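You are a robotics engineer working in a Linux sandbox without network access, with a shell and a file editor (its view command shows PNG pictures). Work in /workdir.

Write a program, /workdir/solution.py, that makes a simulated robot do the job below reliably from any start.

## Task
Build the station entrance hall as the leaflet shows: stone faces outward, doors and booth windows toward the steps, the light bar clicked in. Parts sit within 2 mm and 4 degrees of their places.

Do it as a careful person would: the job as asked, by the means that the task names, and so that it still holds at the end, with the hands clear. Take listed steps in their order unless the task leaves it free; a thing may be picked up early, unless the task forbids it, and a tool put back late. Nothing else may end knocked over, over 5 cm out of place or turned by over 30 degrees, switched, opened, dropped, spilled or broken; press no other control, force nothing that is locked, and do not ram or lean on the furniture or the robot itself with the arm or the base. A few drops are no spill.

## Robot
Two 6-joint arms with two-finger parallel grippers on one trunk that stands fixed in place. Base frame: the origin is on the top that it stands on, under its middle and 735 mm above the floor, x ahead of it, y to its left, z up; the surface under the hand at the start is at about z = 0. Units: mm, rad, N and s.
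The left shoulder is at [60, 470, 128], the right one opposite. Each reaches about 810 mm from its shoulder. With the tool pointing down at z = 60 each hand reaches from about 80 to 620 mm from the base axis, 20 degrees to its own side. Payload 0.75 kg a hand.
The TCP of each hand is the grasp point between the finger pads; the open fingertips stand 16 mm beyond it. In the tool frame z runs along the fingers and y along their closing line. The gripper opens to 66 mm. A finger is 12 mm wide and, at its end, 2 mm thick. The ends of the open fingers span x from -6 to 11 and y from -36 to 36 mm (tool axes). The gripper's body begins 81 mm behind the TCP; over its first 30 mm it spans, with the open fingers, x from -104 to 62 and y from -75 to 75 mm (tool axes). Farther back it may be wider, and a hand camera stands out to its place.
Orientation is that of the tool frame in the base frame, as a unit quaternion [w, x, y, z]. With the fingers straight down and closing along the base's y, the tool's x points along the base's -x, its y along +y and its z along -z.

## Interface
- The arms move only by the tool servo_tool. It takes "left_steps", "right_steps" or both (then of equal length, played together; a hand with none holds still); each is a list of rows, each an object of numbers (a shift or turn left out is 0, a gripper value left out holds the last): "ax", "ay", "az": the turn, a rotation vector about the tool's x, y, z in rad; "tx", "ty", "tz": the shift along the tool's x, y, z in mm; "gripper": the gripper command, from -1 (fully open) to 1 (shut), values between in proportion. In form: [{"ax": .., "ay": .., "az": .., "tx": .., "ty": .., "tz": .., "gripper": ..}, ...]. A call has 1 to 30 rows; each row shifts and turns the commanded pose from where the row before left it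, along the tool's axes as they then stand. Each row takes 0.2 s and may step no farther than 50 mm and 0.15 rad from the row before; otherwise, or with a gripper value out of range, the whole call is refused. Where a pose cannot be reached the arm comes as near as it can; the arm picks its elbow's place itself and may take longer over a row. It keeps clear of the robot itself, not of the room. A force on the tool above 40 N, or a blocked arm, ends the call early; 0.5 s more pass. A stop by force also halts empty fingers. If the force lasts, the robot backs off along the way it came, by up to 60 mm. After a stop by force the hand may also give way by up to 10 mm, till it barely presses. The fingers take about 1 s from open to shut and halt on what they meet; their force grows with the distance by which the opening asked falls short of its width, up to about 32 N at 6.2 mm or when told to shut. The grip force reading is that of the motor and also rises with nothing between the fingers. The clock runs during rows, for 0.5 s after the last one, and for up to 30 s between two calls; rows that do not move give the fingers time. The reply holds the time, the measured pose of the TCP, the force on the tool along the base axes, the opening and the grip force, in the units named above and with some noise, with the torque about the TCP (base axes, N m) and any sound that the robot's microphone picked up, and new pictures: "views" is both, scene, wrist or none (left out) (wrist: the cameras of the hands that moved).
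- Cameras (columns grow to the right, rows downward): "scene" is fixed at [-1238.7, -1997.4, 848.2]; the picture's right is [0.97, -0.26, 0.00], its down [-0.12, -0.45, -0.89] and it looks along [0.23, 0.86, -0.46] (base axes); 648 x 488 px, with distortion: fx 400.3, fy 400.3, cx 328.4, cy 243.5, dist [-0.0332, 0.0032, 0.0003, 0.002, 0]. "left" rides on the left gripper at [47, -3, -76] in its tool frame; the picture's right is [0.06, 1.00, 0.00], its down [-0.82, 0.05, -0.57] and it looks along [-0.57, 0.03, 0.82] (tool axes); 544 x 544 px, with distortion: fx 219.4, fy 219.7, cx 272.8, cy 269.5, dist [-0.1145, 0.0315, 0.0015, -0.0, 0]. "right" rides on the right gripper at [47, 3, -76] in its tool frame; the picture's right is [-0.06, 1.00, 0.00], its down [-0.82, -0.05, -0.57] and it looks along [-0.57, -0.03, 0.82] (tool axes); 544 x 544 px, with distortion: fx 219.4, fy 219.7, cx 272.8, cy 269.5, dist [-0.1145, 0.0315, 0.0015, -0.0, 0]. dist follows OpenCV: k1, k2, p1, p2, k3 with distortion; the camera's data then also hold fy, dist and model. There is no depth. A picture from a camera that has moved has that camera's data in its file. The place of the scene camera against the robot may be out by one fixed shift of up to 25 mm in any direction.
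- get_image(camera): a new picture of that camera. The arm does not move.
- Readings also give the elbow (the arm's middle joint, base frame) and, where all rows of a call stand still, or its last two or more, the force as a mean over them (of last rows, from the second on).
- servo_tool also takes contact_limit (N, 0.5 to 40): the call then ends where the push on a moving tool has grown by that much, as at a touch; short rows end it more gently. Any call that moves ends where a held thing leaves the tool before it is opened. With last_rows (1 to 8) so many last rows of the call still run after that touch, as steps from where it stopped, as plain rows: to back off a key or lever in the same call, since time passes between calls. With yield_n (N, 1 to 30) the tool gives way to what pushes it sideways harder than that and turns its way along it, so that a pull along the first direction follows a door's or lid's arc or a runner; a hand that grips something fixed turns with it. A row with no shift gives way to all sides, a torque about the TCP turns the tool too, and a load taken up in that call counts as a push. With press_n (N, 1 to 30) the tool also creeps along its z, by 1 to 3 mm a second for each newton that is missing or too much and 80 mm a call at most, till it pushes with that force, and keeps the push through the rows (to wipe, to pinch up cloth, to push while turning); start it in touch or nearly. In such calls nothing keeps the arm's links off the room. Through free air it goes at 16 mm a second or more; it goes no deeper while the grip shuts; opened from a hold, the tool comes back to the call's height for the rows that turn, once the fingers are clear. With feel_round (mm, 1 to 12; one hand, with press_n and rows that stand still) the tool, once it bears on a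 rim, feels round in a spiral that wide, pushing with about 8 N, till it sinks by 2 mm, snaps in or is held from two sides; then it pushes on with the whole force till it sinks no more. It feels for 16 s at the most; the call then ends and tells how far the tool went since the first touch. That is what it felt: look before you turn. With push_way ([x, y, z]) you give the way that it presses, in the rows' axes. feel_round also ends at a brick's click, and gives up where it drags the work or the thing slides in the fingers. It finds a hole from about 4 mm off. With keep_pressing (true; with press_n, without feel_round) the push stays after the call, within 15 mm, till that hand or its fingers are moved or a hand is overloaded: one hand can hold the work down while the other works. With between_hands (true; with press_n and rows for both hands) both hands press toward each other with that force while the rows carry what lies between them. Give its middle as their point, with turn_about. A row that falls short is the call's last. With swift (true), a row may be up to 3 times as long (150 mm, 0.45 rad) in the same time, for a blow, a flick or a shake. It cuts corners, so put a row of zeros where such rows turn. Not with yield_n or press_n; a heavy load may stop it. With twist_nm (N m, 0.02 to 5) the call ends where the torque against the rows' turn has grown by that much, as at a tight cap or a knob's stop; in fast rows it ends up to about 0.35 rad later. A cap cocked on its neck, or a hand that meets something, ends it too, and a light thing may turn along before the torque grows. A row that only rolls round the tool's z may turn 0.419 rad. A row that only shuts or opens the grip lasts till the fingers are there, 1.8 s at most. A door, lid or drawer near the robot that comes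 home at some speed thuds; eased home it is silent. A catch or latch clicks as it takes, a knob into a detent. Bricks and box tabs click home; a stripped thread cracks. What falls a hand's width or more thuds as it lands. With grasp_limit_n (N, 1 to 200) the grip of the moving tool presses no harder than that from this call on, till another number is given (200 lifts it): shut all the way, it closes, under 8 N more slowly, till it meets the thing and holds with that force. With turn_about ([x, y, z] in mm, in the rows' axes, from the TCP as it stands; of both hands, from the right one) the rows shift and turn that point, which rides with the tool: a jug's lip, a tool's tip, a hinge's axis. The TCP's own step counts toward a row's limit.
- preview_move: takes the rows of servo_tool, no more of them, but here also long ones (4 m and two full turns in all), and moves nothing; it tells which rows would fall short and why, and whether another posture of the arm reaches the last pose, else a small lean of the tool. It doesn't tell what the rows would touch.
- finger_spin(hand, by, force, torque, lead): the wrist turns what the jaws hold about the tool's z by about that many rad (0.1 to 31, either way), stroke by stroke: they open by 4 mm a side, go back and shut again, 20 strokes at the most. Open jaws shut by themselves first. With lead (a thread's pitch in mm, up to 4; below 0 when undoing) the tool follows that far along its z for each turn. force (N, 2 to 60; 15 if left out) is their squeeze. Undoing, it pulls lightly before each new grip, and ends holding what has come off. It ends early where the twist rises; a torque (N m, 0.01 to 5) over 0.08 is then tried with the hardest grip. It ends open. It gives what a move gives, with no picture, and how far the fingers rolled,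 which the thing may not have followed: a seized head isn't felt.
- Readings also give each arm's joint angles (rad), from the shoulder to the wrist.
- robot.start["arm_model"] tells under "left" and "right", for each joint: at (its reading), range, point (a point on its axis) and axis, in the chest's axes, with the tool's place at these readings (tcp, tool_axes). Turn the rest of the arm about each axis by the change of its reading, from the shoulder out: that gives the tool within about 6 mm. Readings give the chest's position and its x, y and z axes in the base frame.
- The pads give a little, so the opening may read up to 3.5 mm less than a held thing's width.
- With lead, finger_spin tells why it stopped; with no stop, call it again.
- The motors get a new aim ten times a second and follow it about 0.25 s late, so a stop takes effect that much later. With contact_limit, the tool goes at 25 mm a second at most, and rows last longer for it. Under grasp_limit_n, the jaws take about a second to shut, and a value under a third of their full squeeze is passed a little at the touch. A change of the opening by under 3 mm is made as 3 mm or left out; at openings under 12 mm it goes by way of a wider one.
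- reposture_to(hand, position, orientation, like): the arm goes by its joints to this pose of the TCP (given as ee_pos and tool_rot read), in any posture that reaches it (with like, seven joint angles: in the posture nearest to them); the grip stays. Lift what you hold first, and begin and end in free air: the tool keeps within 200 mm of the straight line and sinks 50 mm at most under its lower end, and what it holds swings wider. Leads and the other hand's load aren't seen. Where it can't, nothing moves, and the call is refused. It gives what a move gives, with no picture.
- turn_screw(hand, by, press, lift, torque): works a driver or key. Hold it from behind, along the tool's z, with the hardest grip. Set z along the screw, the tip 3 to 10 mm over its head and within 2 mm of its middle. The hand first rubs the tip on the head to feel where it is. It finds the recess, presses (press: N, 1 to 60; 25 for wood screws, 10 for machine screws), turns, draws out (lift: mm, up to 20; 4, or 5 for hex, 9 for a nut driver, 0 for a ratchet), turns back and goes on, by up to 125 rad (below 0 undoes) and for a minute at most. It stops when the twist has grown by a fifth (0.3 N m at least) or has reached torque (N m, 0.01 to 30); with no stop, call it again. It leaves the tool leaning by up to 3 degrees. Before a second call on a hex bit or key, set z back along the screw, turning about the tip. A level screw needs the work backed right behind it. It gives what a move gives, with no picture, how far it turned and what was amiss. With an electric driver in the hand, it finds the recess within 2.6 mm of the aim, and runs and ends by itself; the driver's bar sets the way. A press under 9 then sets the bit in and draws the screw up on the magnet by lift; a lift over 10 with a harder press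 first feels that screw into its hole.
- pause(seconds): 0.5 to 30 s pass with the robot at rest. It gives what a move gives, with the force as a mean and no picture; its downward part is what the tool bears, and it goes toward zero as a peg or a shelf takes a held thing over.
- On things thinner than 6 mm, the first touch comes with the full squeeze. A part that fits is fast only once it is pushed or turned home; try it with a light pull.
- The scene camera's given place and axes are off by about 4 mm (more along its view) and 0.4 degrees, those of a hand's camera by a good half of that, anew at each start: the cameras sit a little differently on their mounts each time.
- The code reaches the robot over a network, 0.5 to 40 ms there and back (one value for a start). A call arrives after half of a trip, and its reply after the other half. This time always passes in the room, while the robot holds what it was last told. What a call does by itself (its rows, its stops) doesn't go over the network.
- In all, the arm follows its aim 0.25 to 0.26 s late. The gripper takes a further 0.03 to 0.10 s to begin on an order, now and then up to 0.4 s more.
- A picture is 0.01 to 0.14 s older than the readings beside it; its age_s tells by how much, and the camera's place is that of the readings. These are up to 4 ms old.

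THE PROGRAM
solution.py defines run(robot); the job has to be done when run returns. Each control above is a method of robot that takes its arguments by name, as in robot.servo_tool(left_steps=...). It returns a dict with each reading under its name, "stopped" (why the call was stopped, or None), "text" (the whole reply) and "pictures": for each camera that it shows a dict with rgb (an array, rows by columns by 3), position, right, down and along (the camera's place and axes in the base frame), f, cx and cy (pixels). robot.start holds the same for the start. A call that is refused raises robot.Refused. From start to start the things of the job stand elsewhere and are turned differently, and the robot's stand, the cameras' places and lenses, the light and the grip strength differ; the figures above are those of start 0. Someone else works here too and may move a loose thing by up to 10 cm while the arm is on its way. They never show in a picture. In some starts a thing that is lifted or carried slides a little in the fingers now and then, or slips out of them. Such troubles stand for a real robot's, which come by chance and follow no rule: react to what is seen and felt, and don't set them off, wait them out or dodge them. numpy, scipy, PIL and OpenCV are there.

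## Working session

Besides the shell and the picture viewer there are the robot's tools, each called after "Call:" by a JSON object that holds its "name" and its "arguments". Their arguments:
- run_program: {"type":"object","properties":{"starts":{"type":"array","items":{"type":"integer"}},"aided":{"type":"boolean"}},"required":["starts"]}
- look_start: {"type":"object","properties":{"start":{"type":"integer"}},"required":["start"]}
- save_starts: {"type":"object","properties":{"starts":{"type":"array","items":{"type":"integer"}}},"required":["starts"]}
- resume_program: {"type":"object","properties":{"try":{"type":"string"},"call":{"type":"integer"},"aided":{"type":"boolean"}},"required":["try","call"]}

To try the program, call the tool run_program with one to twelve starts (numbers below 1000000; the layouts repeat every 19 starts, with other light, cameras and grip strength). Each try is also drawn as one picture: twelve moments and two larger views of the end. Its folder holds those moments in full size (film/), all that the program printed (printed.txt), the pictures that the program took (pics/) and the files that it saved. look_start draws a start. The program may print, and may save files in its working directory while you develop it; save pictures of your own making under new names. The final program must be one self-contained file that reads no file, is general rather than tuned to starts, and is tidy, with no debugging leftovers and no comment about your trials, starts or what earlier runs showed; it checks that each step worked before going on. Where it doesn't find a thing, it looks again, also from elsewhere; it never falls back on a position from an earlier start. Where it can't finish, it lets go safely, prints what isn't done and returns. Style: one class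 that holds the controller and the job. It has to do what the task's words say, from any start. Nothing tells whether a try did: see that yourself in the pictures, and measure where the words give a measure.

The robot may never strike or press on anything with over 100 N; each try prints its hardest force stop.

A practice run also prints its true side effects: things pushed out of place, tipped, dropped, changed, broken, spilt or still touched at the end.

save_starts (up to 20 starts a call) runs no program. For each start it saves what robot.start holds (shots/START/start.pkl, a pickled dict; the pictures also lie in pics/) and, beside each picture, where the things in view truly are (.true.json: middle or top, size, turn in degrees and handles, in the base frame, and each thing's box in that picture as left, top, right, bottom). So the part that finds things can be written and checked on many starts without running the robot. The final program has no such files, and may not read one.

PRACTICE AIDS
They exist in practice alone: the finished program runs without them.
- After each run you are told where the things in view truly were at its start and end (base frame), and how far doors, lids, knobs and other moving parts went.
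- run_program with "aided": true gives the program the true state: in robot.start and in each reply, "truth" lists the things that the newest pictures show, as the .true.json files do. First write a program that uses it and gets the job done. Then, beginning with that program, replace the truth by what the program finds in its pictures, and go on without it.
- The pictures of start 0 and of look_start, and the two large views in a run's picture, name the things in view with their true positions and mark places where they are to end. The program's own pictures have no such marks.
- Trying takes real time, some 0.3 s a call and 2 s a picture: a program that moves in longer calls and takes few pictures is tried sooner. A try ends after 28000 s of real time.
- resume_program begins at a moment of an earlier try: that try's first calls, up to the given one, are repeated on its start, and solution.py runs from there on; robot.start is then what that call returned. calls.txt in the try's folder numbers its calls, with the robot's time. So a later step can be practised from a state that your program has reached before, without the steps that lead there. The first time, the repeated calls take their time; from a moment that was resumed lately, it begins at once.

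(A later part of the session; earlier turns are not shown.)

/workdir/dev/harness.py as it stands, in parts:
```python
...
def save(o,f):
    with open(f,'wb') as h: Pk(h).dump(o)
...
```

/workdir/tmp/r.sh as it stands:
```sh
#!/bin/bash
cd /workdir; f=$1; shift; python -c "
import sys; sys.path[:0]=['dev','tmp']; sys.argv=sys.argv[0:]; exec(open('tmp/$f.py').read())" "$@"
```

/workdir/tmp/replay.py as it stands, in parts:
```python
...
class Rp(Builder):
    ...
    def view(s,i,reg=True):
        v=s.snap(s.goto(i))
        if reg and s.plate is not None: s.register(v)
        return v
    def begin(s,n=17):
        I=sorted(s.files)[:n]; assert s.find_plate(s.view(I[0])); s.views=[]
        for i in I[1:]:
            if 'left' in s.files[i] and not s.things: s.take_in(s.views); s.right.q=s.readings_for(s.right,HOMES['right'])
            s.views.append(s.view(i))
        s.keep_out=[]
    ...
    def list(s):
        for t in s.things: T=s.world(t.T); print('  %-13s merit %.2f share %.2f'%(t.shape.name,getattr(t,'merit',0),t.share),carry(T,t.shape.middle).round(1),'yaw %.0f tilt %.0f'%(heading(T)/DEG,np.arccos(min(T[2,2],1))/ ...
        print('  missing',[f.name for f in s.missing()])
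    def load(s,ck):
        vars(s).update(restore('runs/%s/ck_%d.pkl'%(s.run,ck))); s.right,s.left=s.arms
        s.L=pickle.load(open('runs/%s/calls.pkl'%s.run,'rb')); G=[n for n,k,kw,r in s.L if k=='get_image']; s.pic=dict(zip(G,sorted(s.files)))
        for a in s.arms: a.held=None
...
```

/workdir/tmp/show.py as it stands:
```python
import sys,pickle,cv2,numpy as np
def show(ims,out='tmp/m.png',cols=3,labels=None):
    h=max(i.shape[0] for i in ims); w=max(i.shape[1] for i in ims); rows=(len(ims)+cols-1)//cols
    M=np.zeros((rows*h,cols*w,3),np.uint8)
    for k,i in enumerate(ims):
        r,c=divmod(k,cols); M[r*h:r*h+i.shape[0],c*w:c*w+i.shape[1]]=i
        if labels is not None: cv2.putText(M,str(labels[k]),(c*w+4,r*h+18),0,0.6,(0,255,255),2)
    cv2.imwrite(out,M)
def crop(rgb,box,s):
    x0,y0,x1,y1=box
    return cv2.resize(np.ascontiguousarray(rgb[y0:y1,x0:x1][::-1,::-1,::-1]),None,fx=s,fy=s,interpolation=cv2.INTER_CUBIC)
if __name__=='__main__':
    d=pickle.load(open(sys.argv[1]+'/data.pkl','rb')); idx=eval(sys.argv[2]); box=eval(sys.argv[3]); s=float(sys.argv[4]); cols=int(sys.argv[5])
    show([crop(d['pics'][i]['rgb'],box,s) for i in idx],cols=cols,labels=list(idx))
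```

View /workdir/tmp/m1.png

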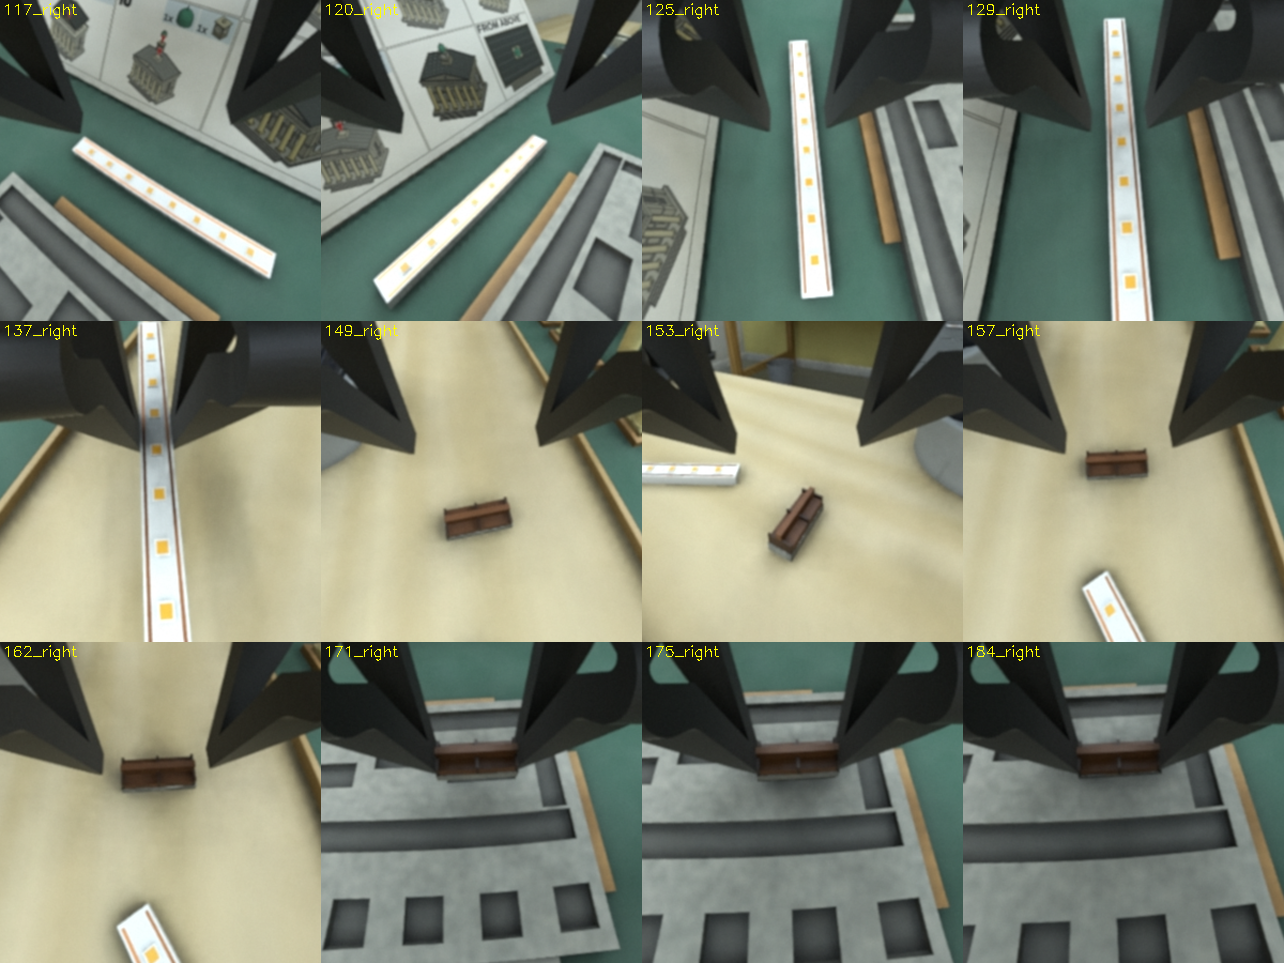

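View /workdir/tmp/m.png

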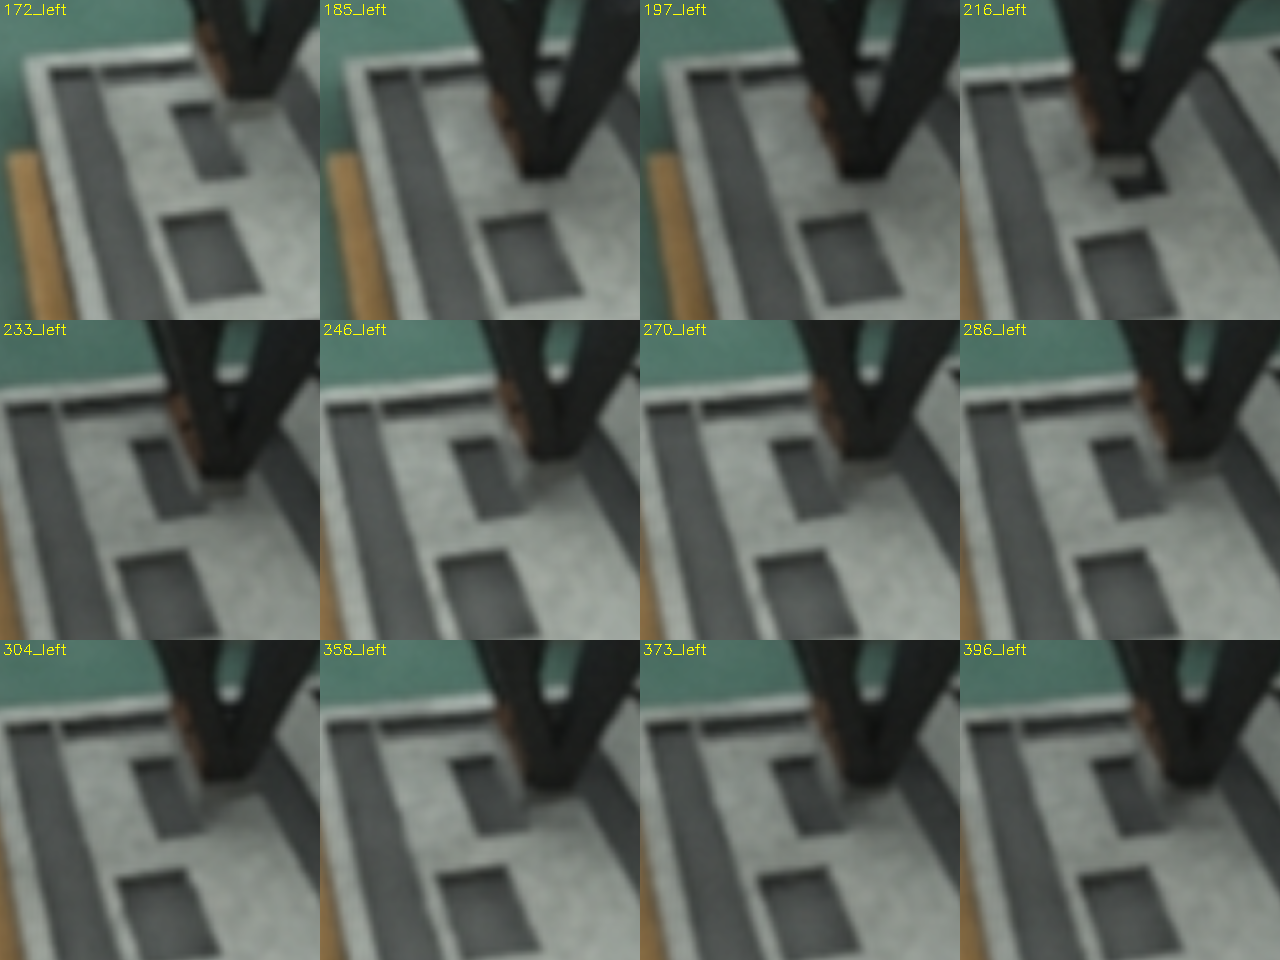

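```bash
cd /workdir; cat src/d_vision* | head -330
```

```text
# -------------------------------------------------------------------- vision

COLUMNS = 544
LIGHTS = ((0.35, 0.75), (0.55, 1), (0.9, 1.05))  # on upright and on level faces: dim, usual, bright
SPAN = 8.0  # so many pixels along an edge count as one measurement


def project(lens, points):
    """The pixels of points given in the camera's frame."""
    fx, fy, cx, cy, k1, k2, p1, p2 = lens
    z = np.maximum(points[..., 2], 1e-3)
    x, y = points[..., 0] / z, points[..., 1] / z
    r = np.minimum(x * x + y * y, 9)
    g = 1 + r * (k1 + k2 * r)
    return np.stack([fx * (x * g + 2 * p1 * x * y + p2 * (r + 2 * x * x)) + cx,
                     fy * (y * g + p1 * (r + 2 * y * y) + 2 * p2 * x * y) + cy], -1)


def rays_of(lens, pixels):
    rays = np.concatenate([(pixels - lens[2:4]) / lens[:2], np.ones_like(pixels[..., :1])], -1)
    for _ in range(20):
        rays[..., :2] -= 0.9 * (project(lens, rays) - pixels) / lens[:2]
    return rays / np.linalg.norm(rays, axis=-1, keepdims=True)


def pick(image, pixels):
    pixels = pixels.astype(np.float32)
    return cv2.remap(image, pixels[..., 0], pixels[..., 1], cv2.INTER_CUBIC,
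                     borderMode=cv2.BORDER_REPLICATE).astype(np.float32)


def outline(view, thing, others):
    """The edge points of a body that should show in a view, with their expected contrast."""
    s, M = thing.shape, inverse(view.T) @ thing.T
    P = carry(M, s.points)
    front1, front2 = (((n @ M[:3, :3].T) * P).sum(1) < 0 for n in (s.n1, s.n2))
    uv = project(view.lens, P)
    k = np.flatnonzero(((front1 != front2) | (front1 & ((s.n1 * s.n2).sum(1) < 0.8))) & (P[:, 2] > 10)
                       & (uv.min(1) > 5) & (uv[:, 0] < COLUMNS - 6) & (uv[:, 1] < 440))
    P, uv, along = P[k], uv[k], s.along[k] @ M[:3, :3].T
    tangent = (project(view.lens, P + 0.1 * along) - uv) / 0.1
    length = np.linalg.norm(tangent, axis=1) + 1e-9
    normal = tangent[:, ::-1] * (-1, 1) / length[:, None]
    side = np.cross(P, along)
    side /= np.linalg.norm(side, axis=1, keepdims=True) + 1e-9
    rate = ((project(view.lens, P + 0.2 * side) - uv) * normal).sum(1, keepdims=True) / 0.2 + 1e-9
    probes = np.vstack([P + side / rate * d for d in (-1, 1, 0, -4, 4)])
    distance = np.linalg.norm(probes, axis=1)
    bodies = [thing] + [b for b in others if b is not thing] + view.screens
    rays = probes / distance[:, None] @ view.T[:3, :3].T
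    hit = cast(bodies, view.T[:3, 3], rays)
    reach, who, stuff, distance, slant = (a.reshape(5, -1) for a in (*hit[:3], distance, -(rays * hit[3]).sum(1)))
    dim, usual, bright = (shade(hit[2], hit[3], light).reshape(5, len(k), 3) for light in LIGHTS)
    contrast = usual[1] - usual[0]
    ok = ((reach[2] > distance[2] - 0.6) & (stuff != HIDDEN).all(0) & (who[:2] == 0).any(0)
          & ((who[:2] != 0).any(0) | (slant[:2] > 0.2).all(0)) & (length > 0.2) & (np.abs(contrast).max(1) > 12)
          & ((who[:2] == 0) | (reach[:2] > distance[2] - 1.5)).all(0))
    extremes = np.where((stuff[0] == stuff[1])[:, None], contrast, [dim[1] - bright[0], bright[1] - dim[0]])
    extremes *= (stuff[:2] != ANY).all(0)[:, None]
    return Record(view=view, thing=thing, index=k[ok], points=s.points[k[ok]], uv=uv[ok],
                  normal=normal[ok], extremes=extremes[:, ok], gain=(side * rate)[ok], depth=P[ok, 2],
                  span=np.minimum(length[ok], SPAN) / SPAN)


def find_edges(line, reach, count=4):
    """Adds to an outline the offsets and strengths of the edges found across it."""
    steps = np.arange(-reach - 1.5, reach + 1.6, 0.5)
    across = line.uv[:, None] + steps[:, None] * line.normal[:, None]
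    tangent = line.normal[:, None, ::-1] * (1, -1)
    profile = sum(pick(line.view.image, across + s * tangent) for s in (-1, 0, 1)) / 3
    light = (np.maximum(profile, 0) / 255) ** 2.2
    after, before = light[:, 3:] + light[:, 2:-1], light[:, 1:-2] + light[:, :-3]
    expected = (np.einsum('nkc,enc->enk', after - before, line.extremes) >= 0).any(0)
    slope = np.linalg.norm(after - before, axis=2) * expected
    a, b, c = slope[:, :-2], slope[:, 1:-1], slope[:, 2:]
    strength = b * 58 * ((after + before).mean(2)[:, 1:-1] / 4 + 0.004) ** -0.545
    strength *= (b > a) & (b >= c) & (strength > 5)
    place = steps[2:-3] + 0.25 + 0.25 * np.clip((a - c) / np.minimum(a - 2 * b + c, -1e-6), -2, 2)
    best = np.argsort(-strength, 1)[:, :count]
    line.offsets = np.take_along_axis(place, best, 1)
    line.strengths = np.minimum(np.abs(np.take_along_axis(strength, best, 1)), 60) ** 1.5
    return line


def agreement(line, M, sigma):
    """Each outline point's miss in pixels and its weight, with the body at M in the camera."""
    P = carry(M, line.points)
    miss = line.offsets - ((line.gain * P).sum(1) * line.depth / P[:, 2])[:, None]
    weight = line.strengths * np.exp(-0.5 * (miss / sigma) ** 2)
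    total = weight.sum(1)
    return (weight * miss).sum(1) / (total + 1e-9), total / (total + 40)


def leverage(line, item):
    """How far a nudge of the line's body, or of its view, moves each point across the outline."""
    P, g = carry(line.thing.T, line.points), line.gain @ line.view.T[:3, :3].T
    return np.c_[g, np.cross(P - item.T[:3, 3], g)] * (1 if item is line.thing else -1)


def fit(views, things, others):
    """Moves the views, and the things that are free, till outlines and pictures agree.

    The search across the outlines begins as wide as the poses are in doubt and then narrows. Each view
    and thing gets the count of its measurements, the share of them that were found, and its covariance.
    """
    free = [item for item in views + things if item.info is not None]
    slot = {id(item): slice(6 * i, 6 * i + 6) for i, item in enumerate(free)}
    world = list({id(b): b for b in things + others}.values())
    for scale in (1, 0.4, 0.16, 0.06):
        lines = [line for view in views for thing in things for line in [outline(view, thing, world)] if len(line.uv)]
        for line in lines:
            line.free = [item for item in (line.thing, line.view) if item.info is not None]
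            spread = sum(((J @ np.linalg.inv(item.info)) * J).sum(1).mean()
                         for item in line.free for J in [leverage(line, item)])
            line.sigma = scale * min(np.sqrt(spread), 7)
            find_edges(line, max(round(2 * line.sigma), 3))
        for shrink in (1, 0.75, 0.55):
            H, pull = np.zeros((6 * len(free),) * 2), np.zeros(6 * len(free))
            for item in free:
                H[slot[id(item)], slot[id(item)]] = item.info
                pull[slot[id(item)]] = item.info @ offset(item.prior, item.T)
            for line in lines:
                sigma = max(line.sigma, 1.3) * shrink
                line.miss, line.weight = agreement(line, inverse(line.view.T) @ line.thing.T, sigma)
                J = np.zeros((len(line.uv), len(pull)))
                for item in line.free:
                    J[:, slot[id(item)]] = leverage(line, item)
                weighted = J.T * line.span * line.weight / sigma ** 2
                H += weighted @ J
                pull += weighted @ line.miss
            step = np.linalg.solve(H, pull)
            for item in free:
                item.T = nudge(item.T, step[slot[id(item)]])
        if all(line.sigma <= 1.3 for line in lines):
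            break
    spread = np.linalg.inv(H)
    for item in views + things:
        own = [line for line in lines if item is line.thing or item is line.view]
        item.count = sum(line.span.sum() for line in own)
        item.share = sum(line.span @ line.weight for line in own) / max(item.count, 1)
        item.spread = spread[slot[id(item)], slot[id(item)]] if item.info is not None else None
    return lines

# Searching goes by colour: a pose scores where its pixels fit the part better than they fit
# what is known to stand there. Colours are binned by red/green, blue/green and brightness.

TONE_LOW, TONE_STEP, TONE_BINS = np.array([-0.9, -0.9, 2.5]), np.array([0.03, 0.03, 0.1]), (60, 42, 32)
STRANGE = 5.0
ROWS = 400
# What is known is rendered in cells of two by two pixels; CELLS holds each pixel's cell.
CELL_CENTRES = np.stack(np.meshgrid(np.arange(0.5, COLUMNS, 2), np.arange(0.5, ROWS, 2)), -1).reshape(-1, 2)
CELLS = (np.arange(ROWS)[:, None] // 2 * (COLUMNS // 2) + np.arange(COLUMNS) // 2).ravel()


def tone(rgb):
    r, g, b = np.moveaxis(np.log(rgb + 4.0), -1, 0)
    return np.stack([r - g, b - g, (r + g + b) / 3], -1)


def greenest(rgb):
    """The colour of the greenest tenth of a picture."""
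    pixels = cv2.resize(rgb[:ROWS], None, fx=1 / 8, fy=1 / 8, interpolation=cv2.INTER_AREA).reshape(-1, 3)
    return np.median(pixels[np.argsort(tone(pixels)[:, 0])[len(pixels) // 30:len(pixels) // 7]], 0)


def facing(normal_z):
    return (normal_z > 0.25).astype(int) + (normal_z > 0.7)


def oddness_table():
    """How odd each binned colour is for each stuff, on an upright, a sloping and a level face."""
    tones = TONE_LOW + (np.indices(TONE_BINS).reshape(3, -1).T + 0.5) * TONE_STEP
    table = np.zeros((len(COLOURS), 3, len(tones)), np.float32)
    for stuff, (level, shadow) in product(range(len(COLOURS)), enumerate((1, 0.45, 0))):
        usual = tone(COLOURS[stuff])
        hue = 0.035 + 0.03 * shadow + 0.13 * np.abs(usual[:2]).max() + 0.05 * max(4.5 - usual[2], 0)
        miss = tones - usual - shadow * np.array([0.01, -0.08, -0.66])
        miss /= np.c_[np.full((len(miss), 2), hue), np.where(miss[:, 2] < 0, 0.45, 0.2 + 0.15 * shadow)]
        table[stuff, level] = np.minimum(2.5 * np.log1p((miss ** 2).sum(1) / 3) + 0.5 * shadow, STRANGE)
    table[ANY] = 1.5
    return table


ODDNESS = oddness_table()


def digest(view, bodies):
    """Renders the known bodies into a view and bins its colours, freed of their cast."""
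    view.rays = (rays_of(view.lens, CELL_CENTRES) @ view.T[:3, :3].T).astype(np.float32)
    view.reach = np.full(len(view.rays), np.inf, np.float32)
    view.stuff, view.level = np.zeros((2, len(view.rays)), np.int8)
    paint(view, view.screens + bodies)
    tones = tone(view.image[:ROWS])
    plain = np.isin(view.stuff, (MAT, TABLE))
    tints = (tones[::2, ::2].reshape(-1, 3) - tone(COLOURS)[view.stuff])[plain]
    tints = tints[(np.abs(tints) < (0.2, 0.16, 0.6)).all(1)]
    tones -= np.median(tints, 0) + (0, 0, 0.02) if len(tints) > 2000 else 0
    view.bins = np.ravel_multi_index(np.moveaxis(((tones - TONE_LOW) / TONE_STEP).astype(int), -1, 0),
                                     TONE_BINS, 'clip').ravel().astype(np.int32)


def paint(view, bodies):
    reach, _, stuff, normal = cast(bodies, view.T[:3, 3], view.rays)
    k = reach < view.reach
    view.reach[k], view.stuff[k], view.level[k] = reach[k], stuff[k], facing(normal[k, 2])
    view.odd = None


def sight(view, points):
    """The pixel's index for points in the camera's frame, and whether nothing known hides them."""
    u, v = np.moveaxis((project(view.lens.astype(np.float32), points) + 0.5).astype(int), -1, 0)
    inside = (points[..., 2] > 10) & (u >= 0) & (u < COLUMNS) & (v >= 0) & (v < ROWS)
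    pixel = (v * COLUMNS + u) * inside
    distance = np.sqrt(np.einsum('...i,...i', points, points))
    return pixel, inside & (distance < view.reach[CELLS[pixel]] + 6), distance


def oddness(view):
    """How odd each pixel is for the known bodies at it or next to it, lit or in shadow."""
    if view.odd is None:
        view.odd, width = STRANGE, COLUMNS // 2
        for step in (0, -1, 1, -width, width):
            cell = np.clip(CELLS + step, 0, len(view.stuff) - 1)
            lit, shaded = (ODDNESS[view.stuff[cell], level, view.bins] for level in (view.level[cell], 0))
            view.odd = np.minimum(view.odd, np.minimum(lit, shaded + 0.5) + 0.5 * bool(step))
    return view.odd


def evidence(views, form, poses, thin=1):
    """For each pose of a shape, how much better it explains the views, and its area in them."""
    points, normals, stuffs, areas = (a[::thin] for a in vars(form.skin).values())
    gain, area = np.zeros((2, len(poses)))
    level = facing(poses[:, 2, :3] @ normals.T)
    for view in views:
        M = (inverse(view.T) @ poses).astype(np.float32)
        middle = M[:, :3, :3] @ form.middle + M[:, :3, 3]
        k = np.flatnonzero((middle[:, 2] > 0) & (middle[:, 1] < middle[:, 2]) & ((middle ** 2).sum(1) < 520 ** 2))
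        turn = M[k, :3, :3].transpose(0, 2, 1)
        P = points.astype(np.float32) @ turn + M[k, None, :3, 3]
        pixel, seen, distance = sight(view, P)
        slant = np.maximum(-np.einsum('...i,...i', P, normals.astype(np.float32) @ turn), 0) / distance
        weight = seen * slant * areas * thin * (view.lens[0] / np.maximum(distance, 100)) ** 2
        gain[k] += (weight * (oddness(view)[pixel] - ODDNESS[stuffs, level[k], view.bins[pixel]])).sum(1)
        area[k] += weight.sum(1)
    return gain, area


def promise(views, form, points):
    """How well the colours seen at each point speak for a shape there."""
    best = ODDNESS[np.unique(form.skin.stuffs)].min((0, 1))
    total, count = np.zeros((2, len(points)))
    for view in views:
        pixel, seen, distance = sight(view, carry(inverse(view.T), points).astype(np.float32))
        seen &= distance < 520
        total += seen * (oddness(view)[pixel] - best[view.bins[pixel]] - 1)
        count += seen
    return np.maximum(total / (count + 1.5), 0)


def marks(views, thing):
    """Two votes on a part: that its front is where it is taken to be, and that it has red doors.

    The booth's front has the windows; a wall's stone face has light pediments over the upper windows.
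    """
    if thing.shape is BOOTH:
        return np.subtract(*evidence(views, BOOTH, np.array([thing.T, thing.T @ HALF_TURN]))[0]) / 100, 0
    if 'wall' not in thing.shape.name:
        return 0, 0
    bays, votes = BAYS[np.abs(BAYS) < thing.shape.high[0]], np.zeros(2)
    spots = ((-3, 87.5), (3, 87.5), (-15.3, 87.5), (15.3, 87.5), (-4, 29), (4, 29))
    for view, side in product(views, (-1, 1)):
        M = inverse(view.T) @ thing.T
        P = carry(M, [[(x + dx, 3.2 * side, z) for dx, z in spots] for x in bays])
        _, seen, distance = sight(view, P)
        red, _, light = tone(pick(view.image, project(view.lens, P))).T
        weight = np.maximum(-side * P[:, 0] @ M[:3, 1] / distance[:, 0] - 0.3, 0)
        relief = light[:2].mean(0) - light[2:4].mean(0)
        votes += (-side * (weight * seen[:, :4].all(1)) @ np.clip(relief / 0.06 - 1, -1, 1),
                  (weight * seen[:, 4:].all(1) * (np.abs(bays) < 40)) @ np.clip(red[4:].mean(0) / 0.2 - 1, -1, 1))
    return votes


def face_up(T):
    """A pose of the light bar, rolled about its length till its top is up."""
    across = np.cross(Z, T[:3, 0]) / (np.hypot(*T[:2, 0]) + 1e-9)
    R = np.c_[T[:3, 0], across, np.cross(T[:3, 0], across)]
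    return frame(carry(T, BAR.middle) - R @ BAR.middle, R)


def lamps_up(views, T):
    """Whether amber lamps show on the upper face of a light bar that lies along T."""
    for view, dx, dy in product(views, (-2, 0, 2), (-2.5, 0, 2.5)):
        P = carry(inverse(view.T) @ face_up(T), [[(x + dx + aside, dy, 8) for x in LAMP_XS] for aside in (0, -7, 7)])
        blue = tone(pick(view.image, project(view.lens, P)))[..., 1]
        if (sight(view, P)[1].all(0) & (blue[0] < blue[1:].min(0) - 0.12)).sum() > 2:
            return True
    return False


def spun(poses, turns, form):
    """Poses turned about the shape's middle by rotation vectors in world axes."""
    result = poses.copy()
    result[:, :3, :3] = Rotation.from_rotvec(turns).as_matrix() @ poses[:, :3, :3]
    result[:, :3, 3] += (poses[:, :3, :3] - result[:, :3, :3]) @ form.middle
    return result


def jittered(poses, spread, random):
    """Poses nudged at random with this covariance."""
    x = random.multivariate_normal(np.zeros(6), spread, len(poses))
    result = poses.copy()
    result[:, :3, :3] = Rotation.from_rotvec(x[:, 3:]).as_matrix() @ poses[:, :3, :3]
    result[:, :3, 3] += x[:, :3]
    return result


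def evolve(poses, rate, vary, rounds=14, keep=24):
    """Improves poses by varying the best of them, by less and less; returns the best one."""
    scores = rate(poses, 5)
    poses = poses[np.argsort(-scores)[:keep * 6]]
    scores = rate(poses, 1)
    for scale in np.geomspace(1, 0.12, rounds):
        best = np.argsort(-scores)[:max(int(keep * scale), 5)]
        young = vary(poses[np.resize(best, 130)], scale)
        poses, scores = np.vstack([poses[best], young]), np.r_[scores[best], rate(young, 1)]
    return poses[scores.argmax()]
```

```bash
cd /workdir; cat src/c_steps*; cat tmp/gv.py; python - <<'E'
import json,glob,numpy as np
for i in (162,171,175,184,189,196,200,208,215,225,232,236,245,254):
    j=json.load(open(glob.glob('runs/046_start112/pics/%03d_*.json'%i)[0])); print(i,np.round(j['position'],1),np.round(j['along'],3),np.round(j['right'],3))
E
```

```text
# ----------------------------------------------------------- grips and steps

FINGER_GAP, HOVER = 6.0, 40.0
ASKEW = 35 * DEG  # a small part turns this far into fingers that have no room to meet it squarely
UPRIGHT, SIDES = np.eye(3), [spin(v * np.pi / 2) for v in (X, Y, -X, -Y)]
PAD = np.mgrid[-3:8.1:1.5, 0:1, 3.5:16:1.5].reshape(3, -1).T
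PAD_MIDDLE = np.array([2.5, 0, 11])
# Where a part may be pinched: point, closing axes, width, the tips' reach past the point, cost.
PINCHES = {
    'bench': [((0, 0, 10), [X], 35, 3.5, 0), ((0, 0, 5.5), [Y], 14, 3.5, 4)],
    'booth': [((0, 0, 30), [X], 32, 6, 0), ((0, 0, 30), [Y], 20, 6, 0.5),
              ((0, 0, 16), [X], 30, 5, 2), ((0, 0, 16), [Y], 18, 5, 2)],
    'window wall': [((0, 0, 84), [Y], 7, 7, 0)],
    'door wall': [((0, 0, 84), [Y], 7, 7, 0)],
    'side wall': [((0, 0, 84), [Y], 7, 7, 0), ((0, 0, 70), [X], 46, 3, 4)],
    'column': [((0, 0, 86), [X, Y], 12, 6, 0), ((0, 0, 60), [spin(Z * k * 45 * DEG) @ X for k in range(4)], 12, 6, 4)],
    'ceiling frame': [((0, -14, 12), [Y], 16, 6, 0)],
    'light bar': [((x, 0, 5), [Y], 13, 3, abs(x) / 14) for x in (0, -58, 58)],
    'roof': [((0, 0, 38), [X, Y], 32, 6, 0)],
    'turret': [((0, 0, 30), [X, Y], 28, 6, 0), ((0, 0, 17), [X, Y], 24, 6, 0.5)],
    'dome': [((0, 0, 8), [spin(Z * k * 15 * DEG) @ X for k in range(12)], 24, 4, 0),
             ((0, 0, 8.4), [spin(Z * k * 30 * DEG) @ (0.8, 0, 0.6) for k in range(12)], 27.5, 4, 1)]}


def grips_of(form):
    """The ways to hold a part, the handiest first; hold is the part's pose in the tool's frame."""
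    if hasattr(form, 'grips'):
        return form.grips
    grips = []
    for point, axes, width, reach, cost in PINCHES[form.name]:
        pads = np.vstack([PAD + Y * side * (width / 2 - 1.5) for side in (-1, 1)])
        for axis, pitch, side, less in product(axes, np.arange(-180, 180, 10) * DEG, (1, -1), (0, 2.5, 5)):
            along = spin(axis * pitch) @ (axis * axis[2] - Z) / np.sqrt(1 - axis[2] ** 2)
            R = np.c_[np.cross(side * axis, along), side * axis, along]
            G = frame(point - R @ (2.5, 0, 16 - reach + less), R)
            if (gap(form, carry(G, pads)) < 0).sum() < 12:
                continue
            turnable = max(form.high) < 45 and axis is Y and abs(pitch) < 0.4
            for askew in (0, -1, 1)[:1 + 2 * turnable]:
                H, opening = upright(0, 0, 0, askew * ASKEW) @ G, min(width + 2 * FINGER_GAP + 14 * abs(askew), 66)
                palm, *fingers = (gap(form, cloud([b])).min() for b in hand_bodies(H, opening))
                if palm > 6 and min(fingers) > 2:
                    awkward = 3 * min(abs(pitch), 1) ** 2 + 0.6 * less + 6 * abs(askew)
                    grips.append(Record(hold=inverse(H), point=np.array(point), axis=side * axis, width=width,
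                                        opening=opening, cost=cost + awkward))
    form.grips = sorted(grips, key=lambda grip: grip.cost)
    return form.grips


def rests_of(form):
    """The rotations in which a part stands firm, other than upright."""
    sizes = np.abs(SIDES) @ (form.high - form.low)
    return [R for R, size in zip(SIDES, sizes) if size[2] < 3 * size.min()]


def points_down(G):
    """Whether a tool comes from high enough, with its jaws level enough, to work on the table."""
    return G[2, 2] < -0.45 and abs(G[2, 1]) < 0.5


def squared(hold, grip):
    """A part's pose in the tool's frame once the flat pads have centred and squared it."""
    R = spin(np.cross(hold[:3, :3] @ grip.axis, Y)) @ hold[:3, :3]
    return frame(carry(hold, grip.point) * (1, 0, 1) - R @ grip.point, R)


def step(form, base, x, y, z, yaw=0, depth=SOCKET_DEPTH):
    """A part's place on the part below it; it enters its seat by depth."""
    return Record(form=form, base=base, place=upright(x, y, z, yaw * DEG), depth=depth)


STEPS = ([step(BENCH, PLATE, x, 18, -5) for x in (44.1, -44.1)]
         + [step(BOOTH, PLATE, 0, 30, -5), step(WINDOW_WALL, PLATE, 0, 50.1, -5, 180),
            step(SIDE_WALL, PLATE, -80.3, 18, -5, -90), step(SIDE_WALL, PLATE, 80.3, 18, -5, 90),
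            step(DOOR_WALL, PLATE, 0, -14.2, -5)]
         + [step(COLUMN, PLATE, x, -48.3, -5) for x in COLUMN_XS[::-1]]
         + [step(FRAME, PLATE, 0, 0, 95, depth=6), step(BAR, FRAME, 0, 19, 6.6, depth=10.7),
            step(ROOF, FRAME, 0, 0, 17.3, depth=4.7), step(TURRET, ROOF, 0, 0, 38.3, depth=5.5),
            step(DOME, TURRET, 0, 0, 36.4, depth=6.6)])


def site_of(step):
    """A step's place in the plate's frame."""
    below = [other for other in STEPS if other.form is step.base]
    return site_of(below[0]) @ step.place if below else step.place


def turns_of(form, T):
    return [T @ upright(0, 0, 0, 2 * np.pi * k / form.turns) for k in range(form.turns)]


def misfit(form, T, goal):
    """How far a part's foot is beside its goal at most, how far above it, and its tilt in degrees."""
    foot = form.box[::2] * (1, 1, 0) * (form is not DOME)
    way = carry(T, foot) - carry(goal, foot)
    return np.abs(way @ goal[:3, :2]).max(), way[:, 2].max(), np.arccos(min(T[:3, 2] @ goal[:3, 2], 1)) / DEG
"""gv.py scale cols file[:view[:pad]]... -> raw crops around the part"""
import sys; sys.path[:0]=['dev','tmp']
from harness import *
from show import show
FORMS={s.form.name:s.form for s in STEPS}
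def loadg(f):
    g=restore(f)
    for v in g['views']: v.image=cv2.imdecode(v.jpg,1).astype(np.float32); v.info=None; v.prior=v.T
    return g
def cropof(v,T,form,s,pad=8,gain=1.25,box=None):
    u=project(v.lens,carry(inverse(v.T)@T,form.box if box is None else box)); x0,y0,x1,y1=np.clip(np.r_[u.min(0)-pad,u.max(0)+pad],0,544).astype(int)
    s=min(s,900/max(x1-x0,y1-y0))
    return cv2.resize(np.clip(v.image[y0:y1,x0:x1][::-1,::-1,::-1]*gain,0,255).astype(np.uint8),None,fx=s,fy=s,interpolation=cv2.INTER_CUBIC)
def strip(ims,out='tmp/m.png'):
    h=max(i.shape[0] for i in ims); cv2.imwrite(out,np.hstack([np.pad(i,((0,h-i.shape[0]),(0,4),(0,0))) for i in ims]))
if __name__=='__main__':
    ims=[]
    for a in sys.argv[2:]:
        f,k=a.split(':'); g=loadg(glob.glob('runs/%s*/g/%s*'%tuple(f.split('/')))[0]); ims.append(cropof(g['views'][int(k)],g['T'],FORMS[g['name']],float(sys.argv[1])))
    strip(ims)
162 [ 106.  -139.9  109.9] [ 0.031  0.591 -0.806] [-0.998  0.068  0.011]
171 [ 321.  -240.2  136.7] [ 0.561 -0.005 -0.828] [0.058 0.998 0.033]
175 [ 323.7 -242.1  121.8] [ 0.571 -0.016 -0.82 ] [0.05  0.999 0.016]
184 [ 325.3 -240.7  113.9] [ 0.574 -0.012 -0.819] [0.056 0.998 0.024]
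189 [ 322.3 -240.5  114.7] [ 0.602 -0.014 -0.798] [0.052 0.998 0.022]
196 [ 325.2 -240.3  113.9] [ 0.576 -0.013 -0.817] [0.052 0.998 0.021]
200 [ 321.9 -239.9  113.5] [ 0.604 -0.016 -0.797] [0.052 0.998 0.02 ]
208 [ 322.6 -239.1  111.8] [ 0.614 -0.017 -0.789] [0.05  0.999 0.018]
215 [ 335.6 -241.5  118.6] [ 0.641 -0.004 -0.768] [0.061 0.997 0.046]
225 [ 320.  -243.3  123.4] [ 0.614 -0.003 -0.789] [0.048 0.998 0.034]
232 [ 322.7 -241.1  117.4] [ 0.602 -0.008 -0.798] [0.047 0.999 0.025]
236 [ 323.  -242.   123.6] [ 0.586 -0.013 -0.81 ] [0.048 0.999 0.019]
245 [ 322.2 -241.   123.1] [ 0.582 -0.018 -0.813] [0.052 0.999 0.015]
254 [ 324.1 -241.   124.3] [ 0.583 -0.013 -0.813] [0.044 0.999 0.016]
```

```bash
cd /workdir; cat > tmp/t2.py <<'E'
from replay import *
r=Rp('046_start112'); r.begin(21)
for i in (90,93,99,102,106,110,117,120,149,153): r.view(i)
r.list()
save({k:v for k,v in vars(r).items() if k not in('robot','views','start','reply')},'tmp/r112.pkl')
E
time bash tmp/r.sh t2; cat src/h_survey* src/g_find*
```

```text
  roof          merit 0.89 share 0.00 [ 456.  -532.2   29.9] yaw 155 tilt 0
  window wall   merit 0.72 share 0.85 [404.6  35.5  59.3] yaw -90 tilt 0
  door wall     merit 0.75 share 0.78 [349.5  35.6  59.5] yaw -90 tilt 0
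  ceiling frame merit 0.94 share 0.00 [ 274.9 -435.2   20.9] yaw -90 tilt 0
  side wall     merit 0.81 share 0.73 [294.3 -14.2  59.9] yaw -90 tilt 0
  side wall     merit 0.58 share 0.71 [294.3  86.   59.4] yaw -89 tilt 0
  light bar     merit 0.87 share 0.00 [ 458.6 -199.9   13.1] yaw -90 tilt 0
  booth         merit 0.83 share 0.76 [448.6  42.7  26.5] yaw -39 tilt 0
  column        merit 0.71 share 0.00 [234.4 -24.2  63.1] yaw -90 tilt 0
  column        merit 0.73 share 0.00 [234.2  16.1  63.2] yaw -90 tilt 0
  column        merit 0.70 share 0.55 [234.3  56.4  62.8] yaw -90 tilt 0
  column        merit 0.74 share 0.59 [234.4 -64.2  62.5] yaw -90 tilt 0
  column        merit 0.64 share 0.52 [234.2  96.5  62.9] yaw -89 tilt 0
  column        merit 0.57 share 0.58 [234.1 136.6  62.5] yaw -89 tilt 0
  bench         merit 0.60 share 0.00 [ 102.  -359.2    8.5] yaw 153 tilt 0
  bench         merit 0.66 share 0.00 [109.5 -96.8  10.2] yaw 179 tilt 0
  dome          merit 0.55 share 0.00 [ 230.3 -314.1   23.9] yaw -97 tilt 0
  missing ['turret']

    # ---- looking

    def other(self, arm):
        return self.left if arm is self.right else self.right

    def go_home(self, arm):
        home = self.readings_for(arm, HOMES[arm.name])
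        return np.abs(home - arm.q).max() < 0.1 or self.travel(arm, home)

    def park(self, arm):
        if not self.go_home(arm):
            raise Trouble(f'the {arm.name} arm has no clear way back')

    def look(self, arm, target, distances, bearing=None, slants=(0, 20, 40), apart=(), blockers=()):
        """A view of the target from a free place that is apart from others, or None."""
        self.park(self.other(arm))
        for q, place in self.viewpoints(arm, target, distances, bearing, slants):
            sightline = (target - place) / np.linalg.norm(target - place)
            hidden = cast(blockers, place, sightline[None])[0][0] < sightline @ (target - place)
            if not hidden and nearness(place, apart) > 90 and self.room(arm, [q])[0] > 12 and self.travel(arm, q):
                view = self.snap(arm)
                if self.plate is not None:
                    self.register(view)
                return view
        return None

    def calibrate(self, arm, need):
        """Looks at the plate from several sides, till the arm's errors are known."""
        looks = CALIBRATION_LOOKS[arm.name]
        for tries, (bearing, slant, distance) in enumerate(looks * 2):
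            if tries >= len(looks) and sum(fix[0] is arm for fix in self.fixes) >= need:
                break
            distances = distance + 35 * (tries >= len(looks)) + np.array([0, 40, 90])
            view = self.look(arm, self.plate.T[:3, 3], distances, bearing * DEG, (slant, slant + 15))
            self.views += [view] * (view is not None)
        if sum(fix[0] is arm for fix in self.fixes) < need:
            raise Trouble(f'the {arm.name} camera cannot be set against the plate')

    def set_up(self):
        """Finds the plate, calibrates both arms on it, and finds the parts."""
        for x, y in PLATE_LOOKS:
            view = self.look(self.right, np.array([x, y, 0]), (380, 340), 0) if self.plate is None else None
            if view is not None:
                self.find_plate(view)
        if self.plate is None:
            raise Trouble('the base plate is not in sight')
        self.calibrate(self.right, 6)
        self.survey(self.right, 0)
        self.calibrate(self.left, 3)
        for thing in [thing for thing in self.things if thing.merit < 0.6]:
            self.inspect(thing)
        if self.missing():
            self.survey(self.left, 0)
        self.keep_out = []

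    def missing(self):
        """The shapes of the parts that are not accounted for, the largest first."""
        forms = [s.form for s in STEPS]
        for thing in self.things:
            del forms[[form is thing.shape for form in forms].index(True)]
        return sorted(forms, key=lambda form: -form.skin.areas.sum())

    def survey(self, arm, turn):
        """Looks over an arm's side of the table, and takes in the missing parts that show."""
        for x, y, bearing in SURVEYS[arm.name]:
            view = self.look(arm, np.array([x, y, 0]), (280, 320, 370), (bearing + turn) * DEG)
            self.views += [view] * (view is not None)
        self.take_in(self.views)

    def take_in(self, views):
        for view in views:
            digest(view, self.scenery + self.things)
        for least in (SURE, self.standard):
            for form in self.missing():
                thing = self.locate(views, form, least, None, self.mirages.get(form.name, []))
                if thing is not None:
                    self.things.append(thing)
                    for view in views:
                        paint(view, [thing])

    def forget(self, thing):
        self.things = [other for other in self.things if other is not thing]

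    def close_views(self, thing):
        """Two views of a part from close by: low ones of a tall part, and one at the booth's front or back."""
        form, views, tall = thing.shape, [], abs(thing.T[2, 2]) * thing.shape.high[2] > 60
        middle = carry(thing.T, form.middle)
        distances = np.array([130, 170, 220]) + 0.6 * max(form.high) + 40 * tall
        arms = sorted(self.arms, key=lambda arm: nearness(middle, SHOULDER[arm.name]) - 120 * (arm is self.right))
        for arm, slants in ((arms[0], (40, 20, 0) if tall or form is BOOTH else (10, 30, -15)),
                            (arms[0], (30, -20, 10, 50) if tall else (-15, 10, 30, 50)), (arms[1], (30, 10, 50))):
            if len(views) < 2:
                face = thing.T[:3, 1] * np.sign(thing.T[:3, 1] @ (middle - SHOULDER[arm.name]))
                bearing = np.arctan2(face[1], face[0]) if form is BOOTH and not views else None
                view = self.look(arm, middle, distances, bearing, slants, [v.T[:3, 3] for v in views],
                                 [other for other in self.things if other is not thing])
                views += [view] * (view is not None)
        return views

    def inspect(self, thing):
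        """Looks at a loose part from close by; returns it as it is found now, or None."""
        form, views = thing.shape, self.close_views(thing)
        self.forget(thing)
        for view in views:
            digest(view, self.scenery + self.things)
        found = self.locate(views, form, self.standard - 0.1 * (thing.merit > 0.55), thing.T) if views else None
        if found is None and views:
            found = self.locate(views, form, self.standard)
        if found is None:
            self.mirages.setdefault(form.name, []).append(carry(thing.T, form.middle))
        else:
            if found.T[:3, 1] @ thing.T[:3, 1] < -0.9 and ('wall' in form.name or found.front < thing.front):
                found.T = found.T @ HALF_TURN
            found.front = max(found.front, thing.front)
            self.things.append(found)
        return found

    def loose(self, form):
        """A loose part of this shape, just seen from close by; the table is searched for it if need be."""
        searches = [(arm, turn) for turn in (0, 50, -50) for arm in self.arms]
        while True:
            for _ in range(3):
                things = [thing for thing in self.things if thing.shape is form and not thing.done]
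                if things:
                    thing = min(things, key=lambda t: (t.racked, nearness(t.T[:3, 3], self.plate.T[:3, 3])))
                    thing = thing if thing.racked else self.inspect(thing)
                    if thing is not None:
                        thing.racked = False
                        return thing
            if not searches:
                self.mirages, self.standard = {}, max(self.standard - 0.05, 0.3)
                raise Trouble(f'the {form.name} is not in sight')
            arm, turn = searches.pop(0)
            self.views = self.views[-8:] * (len(searches) < 5)
            self.survey(arm, turn)
    # ---- finding things

    def floor(self, points):
        """The height of the table, the mat or the plate under these points."""
        if self.plate is None:
            return np.full(points.shape[:-1], MAT_TOP)
        heights, local = np.zeros(points.shape[:-1]), carry(inverse(self.plate.T), points)[..., :2]
        for s, top in ((MAT_BOARD, MAT_TOP), (PLATE, PLATE_TOP)):
            heights[((local > s.low[:2]) & (local < s.high[:2])).all(-1)] = top
        return heights

    def grounded(self, form, poses):
        """These poses, raised or lowered till the shape touches the floor."""
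        probes = form.probes[::len(form.probes) // 150 + 1]
        points = np.vstack([probes, form.corners]) @ poses[:, :3, :3].transpose(0, 2, 1) + poses[:, None, :3, 3]
        poses[:, 2, 3] -= (points[..., 2] - self.floor(points)).min(1)
        return poses

    def landed(self, form, T):
        """Where a part comes to rest from T: on the floor, or on its seat if that is high and stands under it."""
        for step in STEPS:
            site, support = self.plate.T @ site_of(step), COLUMN if form is FRAME else step.base
            standing = any(thing.done and thing.shape is support for thing in self.things)
            if step.form is form and standing and nearness(T[:3, 3], site[:3, 3]) < 20 and T[2, 3] > site[2, 3] - 10:
                return shifted(T, Z * (site[2, 3] + 3 - T[2, 3]))
        return self.grounded(form, T[None].copy())[0]

    def search(self, views, form, spots, rest, wrong):
        """The pose on the floor near these spots, and away from the wrong places, that best explains the views.

        The shape is tried lying as in the rotation rest and leaning from there; without rest, upright.
        """
        rng, size, n = self.random, form.high - form.low, 1200
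        poses = np.tile(frame() if rest is None else frame(R=rest), (n, 1, 1))
        poses = spun(poses, rng.uniform(0, 7, (n, 1)) * Z, form)
        inner = form.middle + 0.8 * (rng.choice(form.skin.points, n) - form.middle)
        poses[:, :3, 3] = rng.choice(spots, n) - (poses[:, :3, :3] @ inner[..., None])[..., 0]

        def vary(parents, scale):
            m = len(parents)
            turns = rng.normal(size=(m, 3)) * scale * 12 / (size.max() * 0.4 + 25)
            turns[:, :2] *= 0.6 * (rng.random((m, 1)) < 0.4) * (rest is not None)
            turns[:, 2] += (rng.random(m) < 0.15) * rng.integers(1, 4, m) * np.pi / 2
            young = spun(parents, turns, form)
            young[:, :2, 3] += rng.normal(size=(m, 2)) * rng.random((m, 1)) * scale * (6 + size.max() / 10)
            return self.grounded(form, young)

        def rate(poses, thin):
            middles = poses[:, :3, :3] @ form.middle + poses[:, :3, 3]
            return evidence(views, form, poses, thin)[0] - 1e6 * (nearness(middles, wrong) < 20)

        return evolve(self.grounded(form, poses), rate, vary)

    def likely_spots(self, views, form, near, wrong):
        """Places on the floor, drawn by how well their colours speak for the shape."""
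        spots = np.mgrid[-20:560:5.0, -700:300:5.0, 0:1].reshape(3, -1).T
        spots = spots[(nearness(spots, wrong) > 25) & (near is None or nearness(spots, near) < 20 + max(form.high))]
        if not len(spots):
            return spots
        spots[:, 2] = self.floor(spots)
        hope = np.max([promise(views, form, spots + Z * h) for h in {7, max(0.6 * form.high[2], 7)}], 0) ** 3
        return self.random.choice(spots, 500, p=hope / hope.sum()) if hope.any() else spots[:0]

    def find_plate(self, view):
        """Looks for the base plate in a view, and sets up the work board around it."""
        wrong = []
        digest(view, self.scenery + [body(MAT_EVERYWHERE, frame())])
        for _ in range(4):
            spots = self.likely_spots([view], PLATE, None, wrong)
            if not len(spots):
                break
            T = self.search([view], PLATE, spots, None, wrong)
            self.plate = body(PLATE, T, place=T)
            self.scenery += [body(form, T) for form in BOARD] + [self.plate]
            if self.align(view) and np.linalg.norm(carry(view.prior @ inverse(view.T), T[:3, 3]) - T[:3, 3]) < 50:
                self.learn(view)
                return True
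            view.T = view.prior
            self.plate, self.scenery = None, self.scenery[:len(ROOM)]
            wrong += list(carry(T, np.mgrid[-75:76:25, -50:51:25, 0:1].reshape(3, -1).T))
        return False

    def align(self, view):
        """Finds where a view was truly taken from, by what is known to be in it; False if it can't."""
        spread = np.linalg.inv(view.info)
        doubt = np.sqrt(np.trace(spread[3:, 3:]) + np.trace(spread[:3, :3]) / 300 ** 2)
        known = [self.plate] + [thing for thing in self.things if thing.done or view.arm is self.left]
        if doubt > 1.2 * DEG:
            def vary(parents, scale):
                slips = self.random.multivariate_normal(np.zeros(6), spread, len(parents))
                return np.array([view.T @ inverse(nudge(view.T, x * scale * 0.4)) for x in slips]) @ parents

            blind = Record(**vars(view))
            digest(blind, self.scenery[:len(ROOM) + 1])
            blind.reach[blind.stuff != HIDDEN] = np.inf
            seeming = evolve(vary(np.tile(self.plate.T, (2500, 1, 1)), 2.5),
                             lambda poses, thin: evidence([blind], PLATE, poses, thin)[0], vary)
            view.T = self.plate.T @ inverse(seeming) @ view.T
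            fit([view], [self.plate], self.scenery + self.things)
            fit([view], known, self.scenery + self.things)
        fit([view], known, self.scenery + self.things)
        return view.share > (0.7 if doubt > 1.2 * DEG else 0.6) and view.count > 25

    def register(self, view):
        """Learns from a view where it shows enough of what is known."""
        if self.align(view):
            self.learn(view)
        else:
            view.T = view.prior

    def refine(self, views, thing, info):
        """Fits a loose thing's pose to views that are taken as true."""
        thing.prior, thing.info = thing.T, info
        fit([Record(**dict(vars(view), info=None)) for view in views], [thing], self.scenery + self.things)
        thing.info = None
        if thing.T[2, 2] > np.cos(3 * DEG):
            level = frame(thing.T[:3, 3], spin(Z * heading(thing.T)))
            thing.T = shifted(level, (thing.T[:3, :3] - level[:3, :3]) @ thing.shape.middle)

    def appraise(self, views, form, T):
        """A part fitted to digested views from this pose, with a merit from 0 to about 1."""
        T = face_up(T) if form is BAR and lamps_up(views, T) else T
        thing, level = body(form, T, done=False, racked=False), T[2, 2] > 0.9999
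        self.refine(views, thing, tightness((4, 4, 1), (0.05, 0.05, 6) if level else 6))
        front, doors = marks(views, thing)
        if front < -0.25 * level:
            thing.T = thing.T @ HALF_TURN
        thing.front = abs(front)
        (gain,), (area,) = evidence(views, form, thing.T[None])
        outlined = thing.share > 0.68 and thing.count > 60 and area > 1500 and gain > 0
        coloured = gain > max((0.5 if form is BAR else 0.9) * area, 300)
        middle = carry(inverse(self.plate.T) @ thing.T, [form.middle])
        free = gap(LEAFLET, middle)[0] > 8 and abs(middle[0, 0]) < WORK_REACH
        plausible = free and (outlined or coloured) and (doors > 0) == (form is DOOR_WALL)
        afloat = max(abs(thing.T[2, 3] - self.landed(form, thing.T)[2, 3]) - 3, 0)
        rolled = form is BAR and lamps_up(views, thing.T) != (thing.T[2, 2] > 0.9)
        thing.merit = plausible * (thing.share + 0.05 * (gain / (area + 1) - 2) + 0.07 * level
                                   - 0.03 * afloat - 0.3 * rolled)
        return thing

    def locate(self, views, form, least, guess=None, wrong=()):
        """A part of this shape and at least this merit in the digested views, near the guess if any; or None."""
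        wrong, near = list(wrong), None if guess is None else carry(guess, form.middle)
        racks = [self.plate.T @ upright(x, y, MAT_TOP - PLATE_TOP) for w, _, x, y in RACKS
                 if abs(2 * form.high[0] - w) < 1 and form.high[2] > 90]
        tries = []
        for T in sorted(racks, key=lambda T: -evidence(views, form, T[None])[0][0])[:2] if guess is None else [guess]:
            tries.append(self.appraise(views, form, T))
            if tries[-1].merit > (0.45 if guess is None else 0.65) and max(form.high) > 50:
                tries[-1].racked = guess is None
                return tries[-1]
        rests = [spin(v * np.pi / 2) for v in (0 * X, X, 2 * X, Y, -X, -Y)[:{1: 6, 2: 4}.get(form.turns, 3)]]
        for _ in range(3 if near is None and least < SURE else 1):
            spots = self.likely_spots(views, form, near, wrong)
            for rest in ([None] + rests) * bool(len(spots)):
                tries.append(self.appraise(views, form, self.search(views, form, spots, rest, wrong)))
                if tries[-1].merit > 0.8 and near is None:
                    break
            best = max(tries, key=lambda thing: thing.merit, default=None)
            if best is None or best.merit > least:
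                return best
            wrong += [carry(thing.T, form.middle) for thing in tries]
        return None
real	0m57.638s
user	0m57.397s
sys	0m0.172s
```

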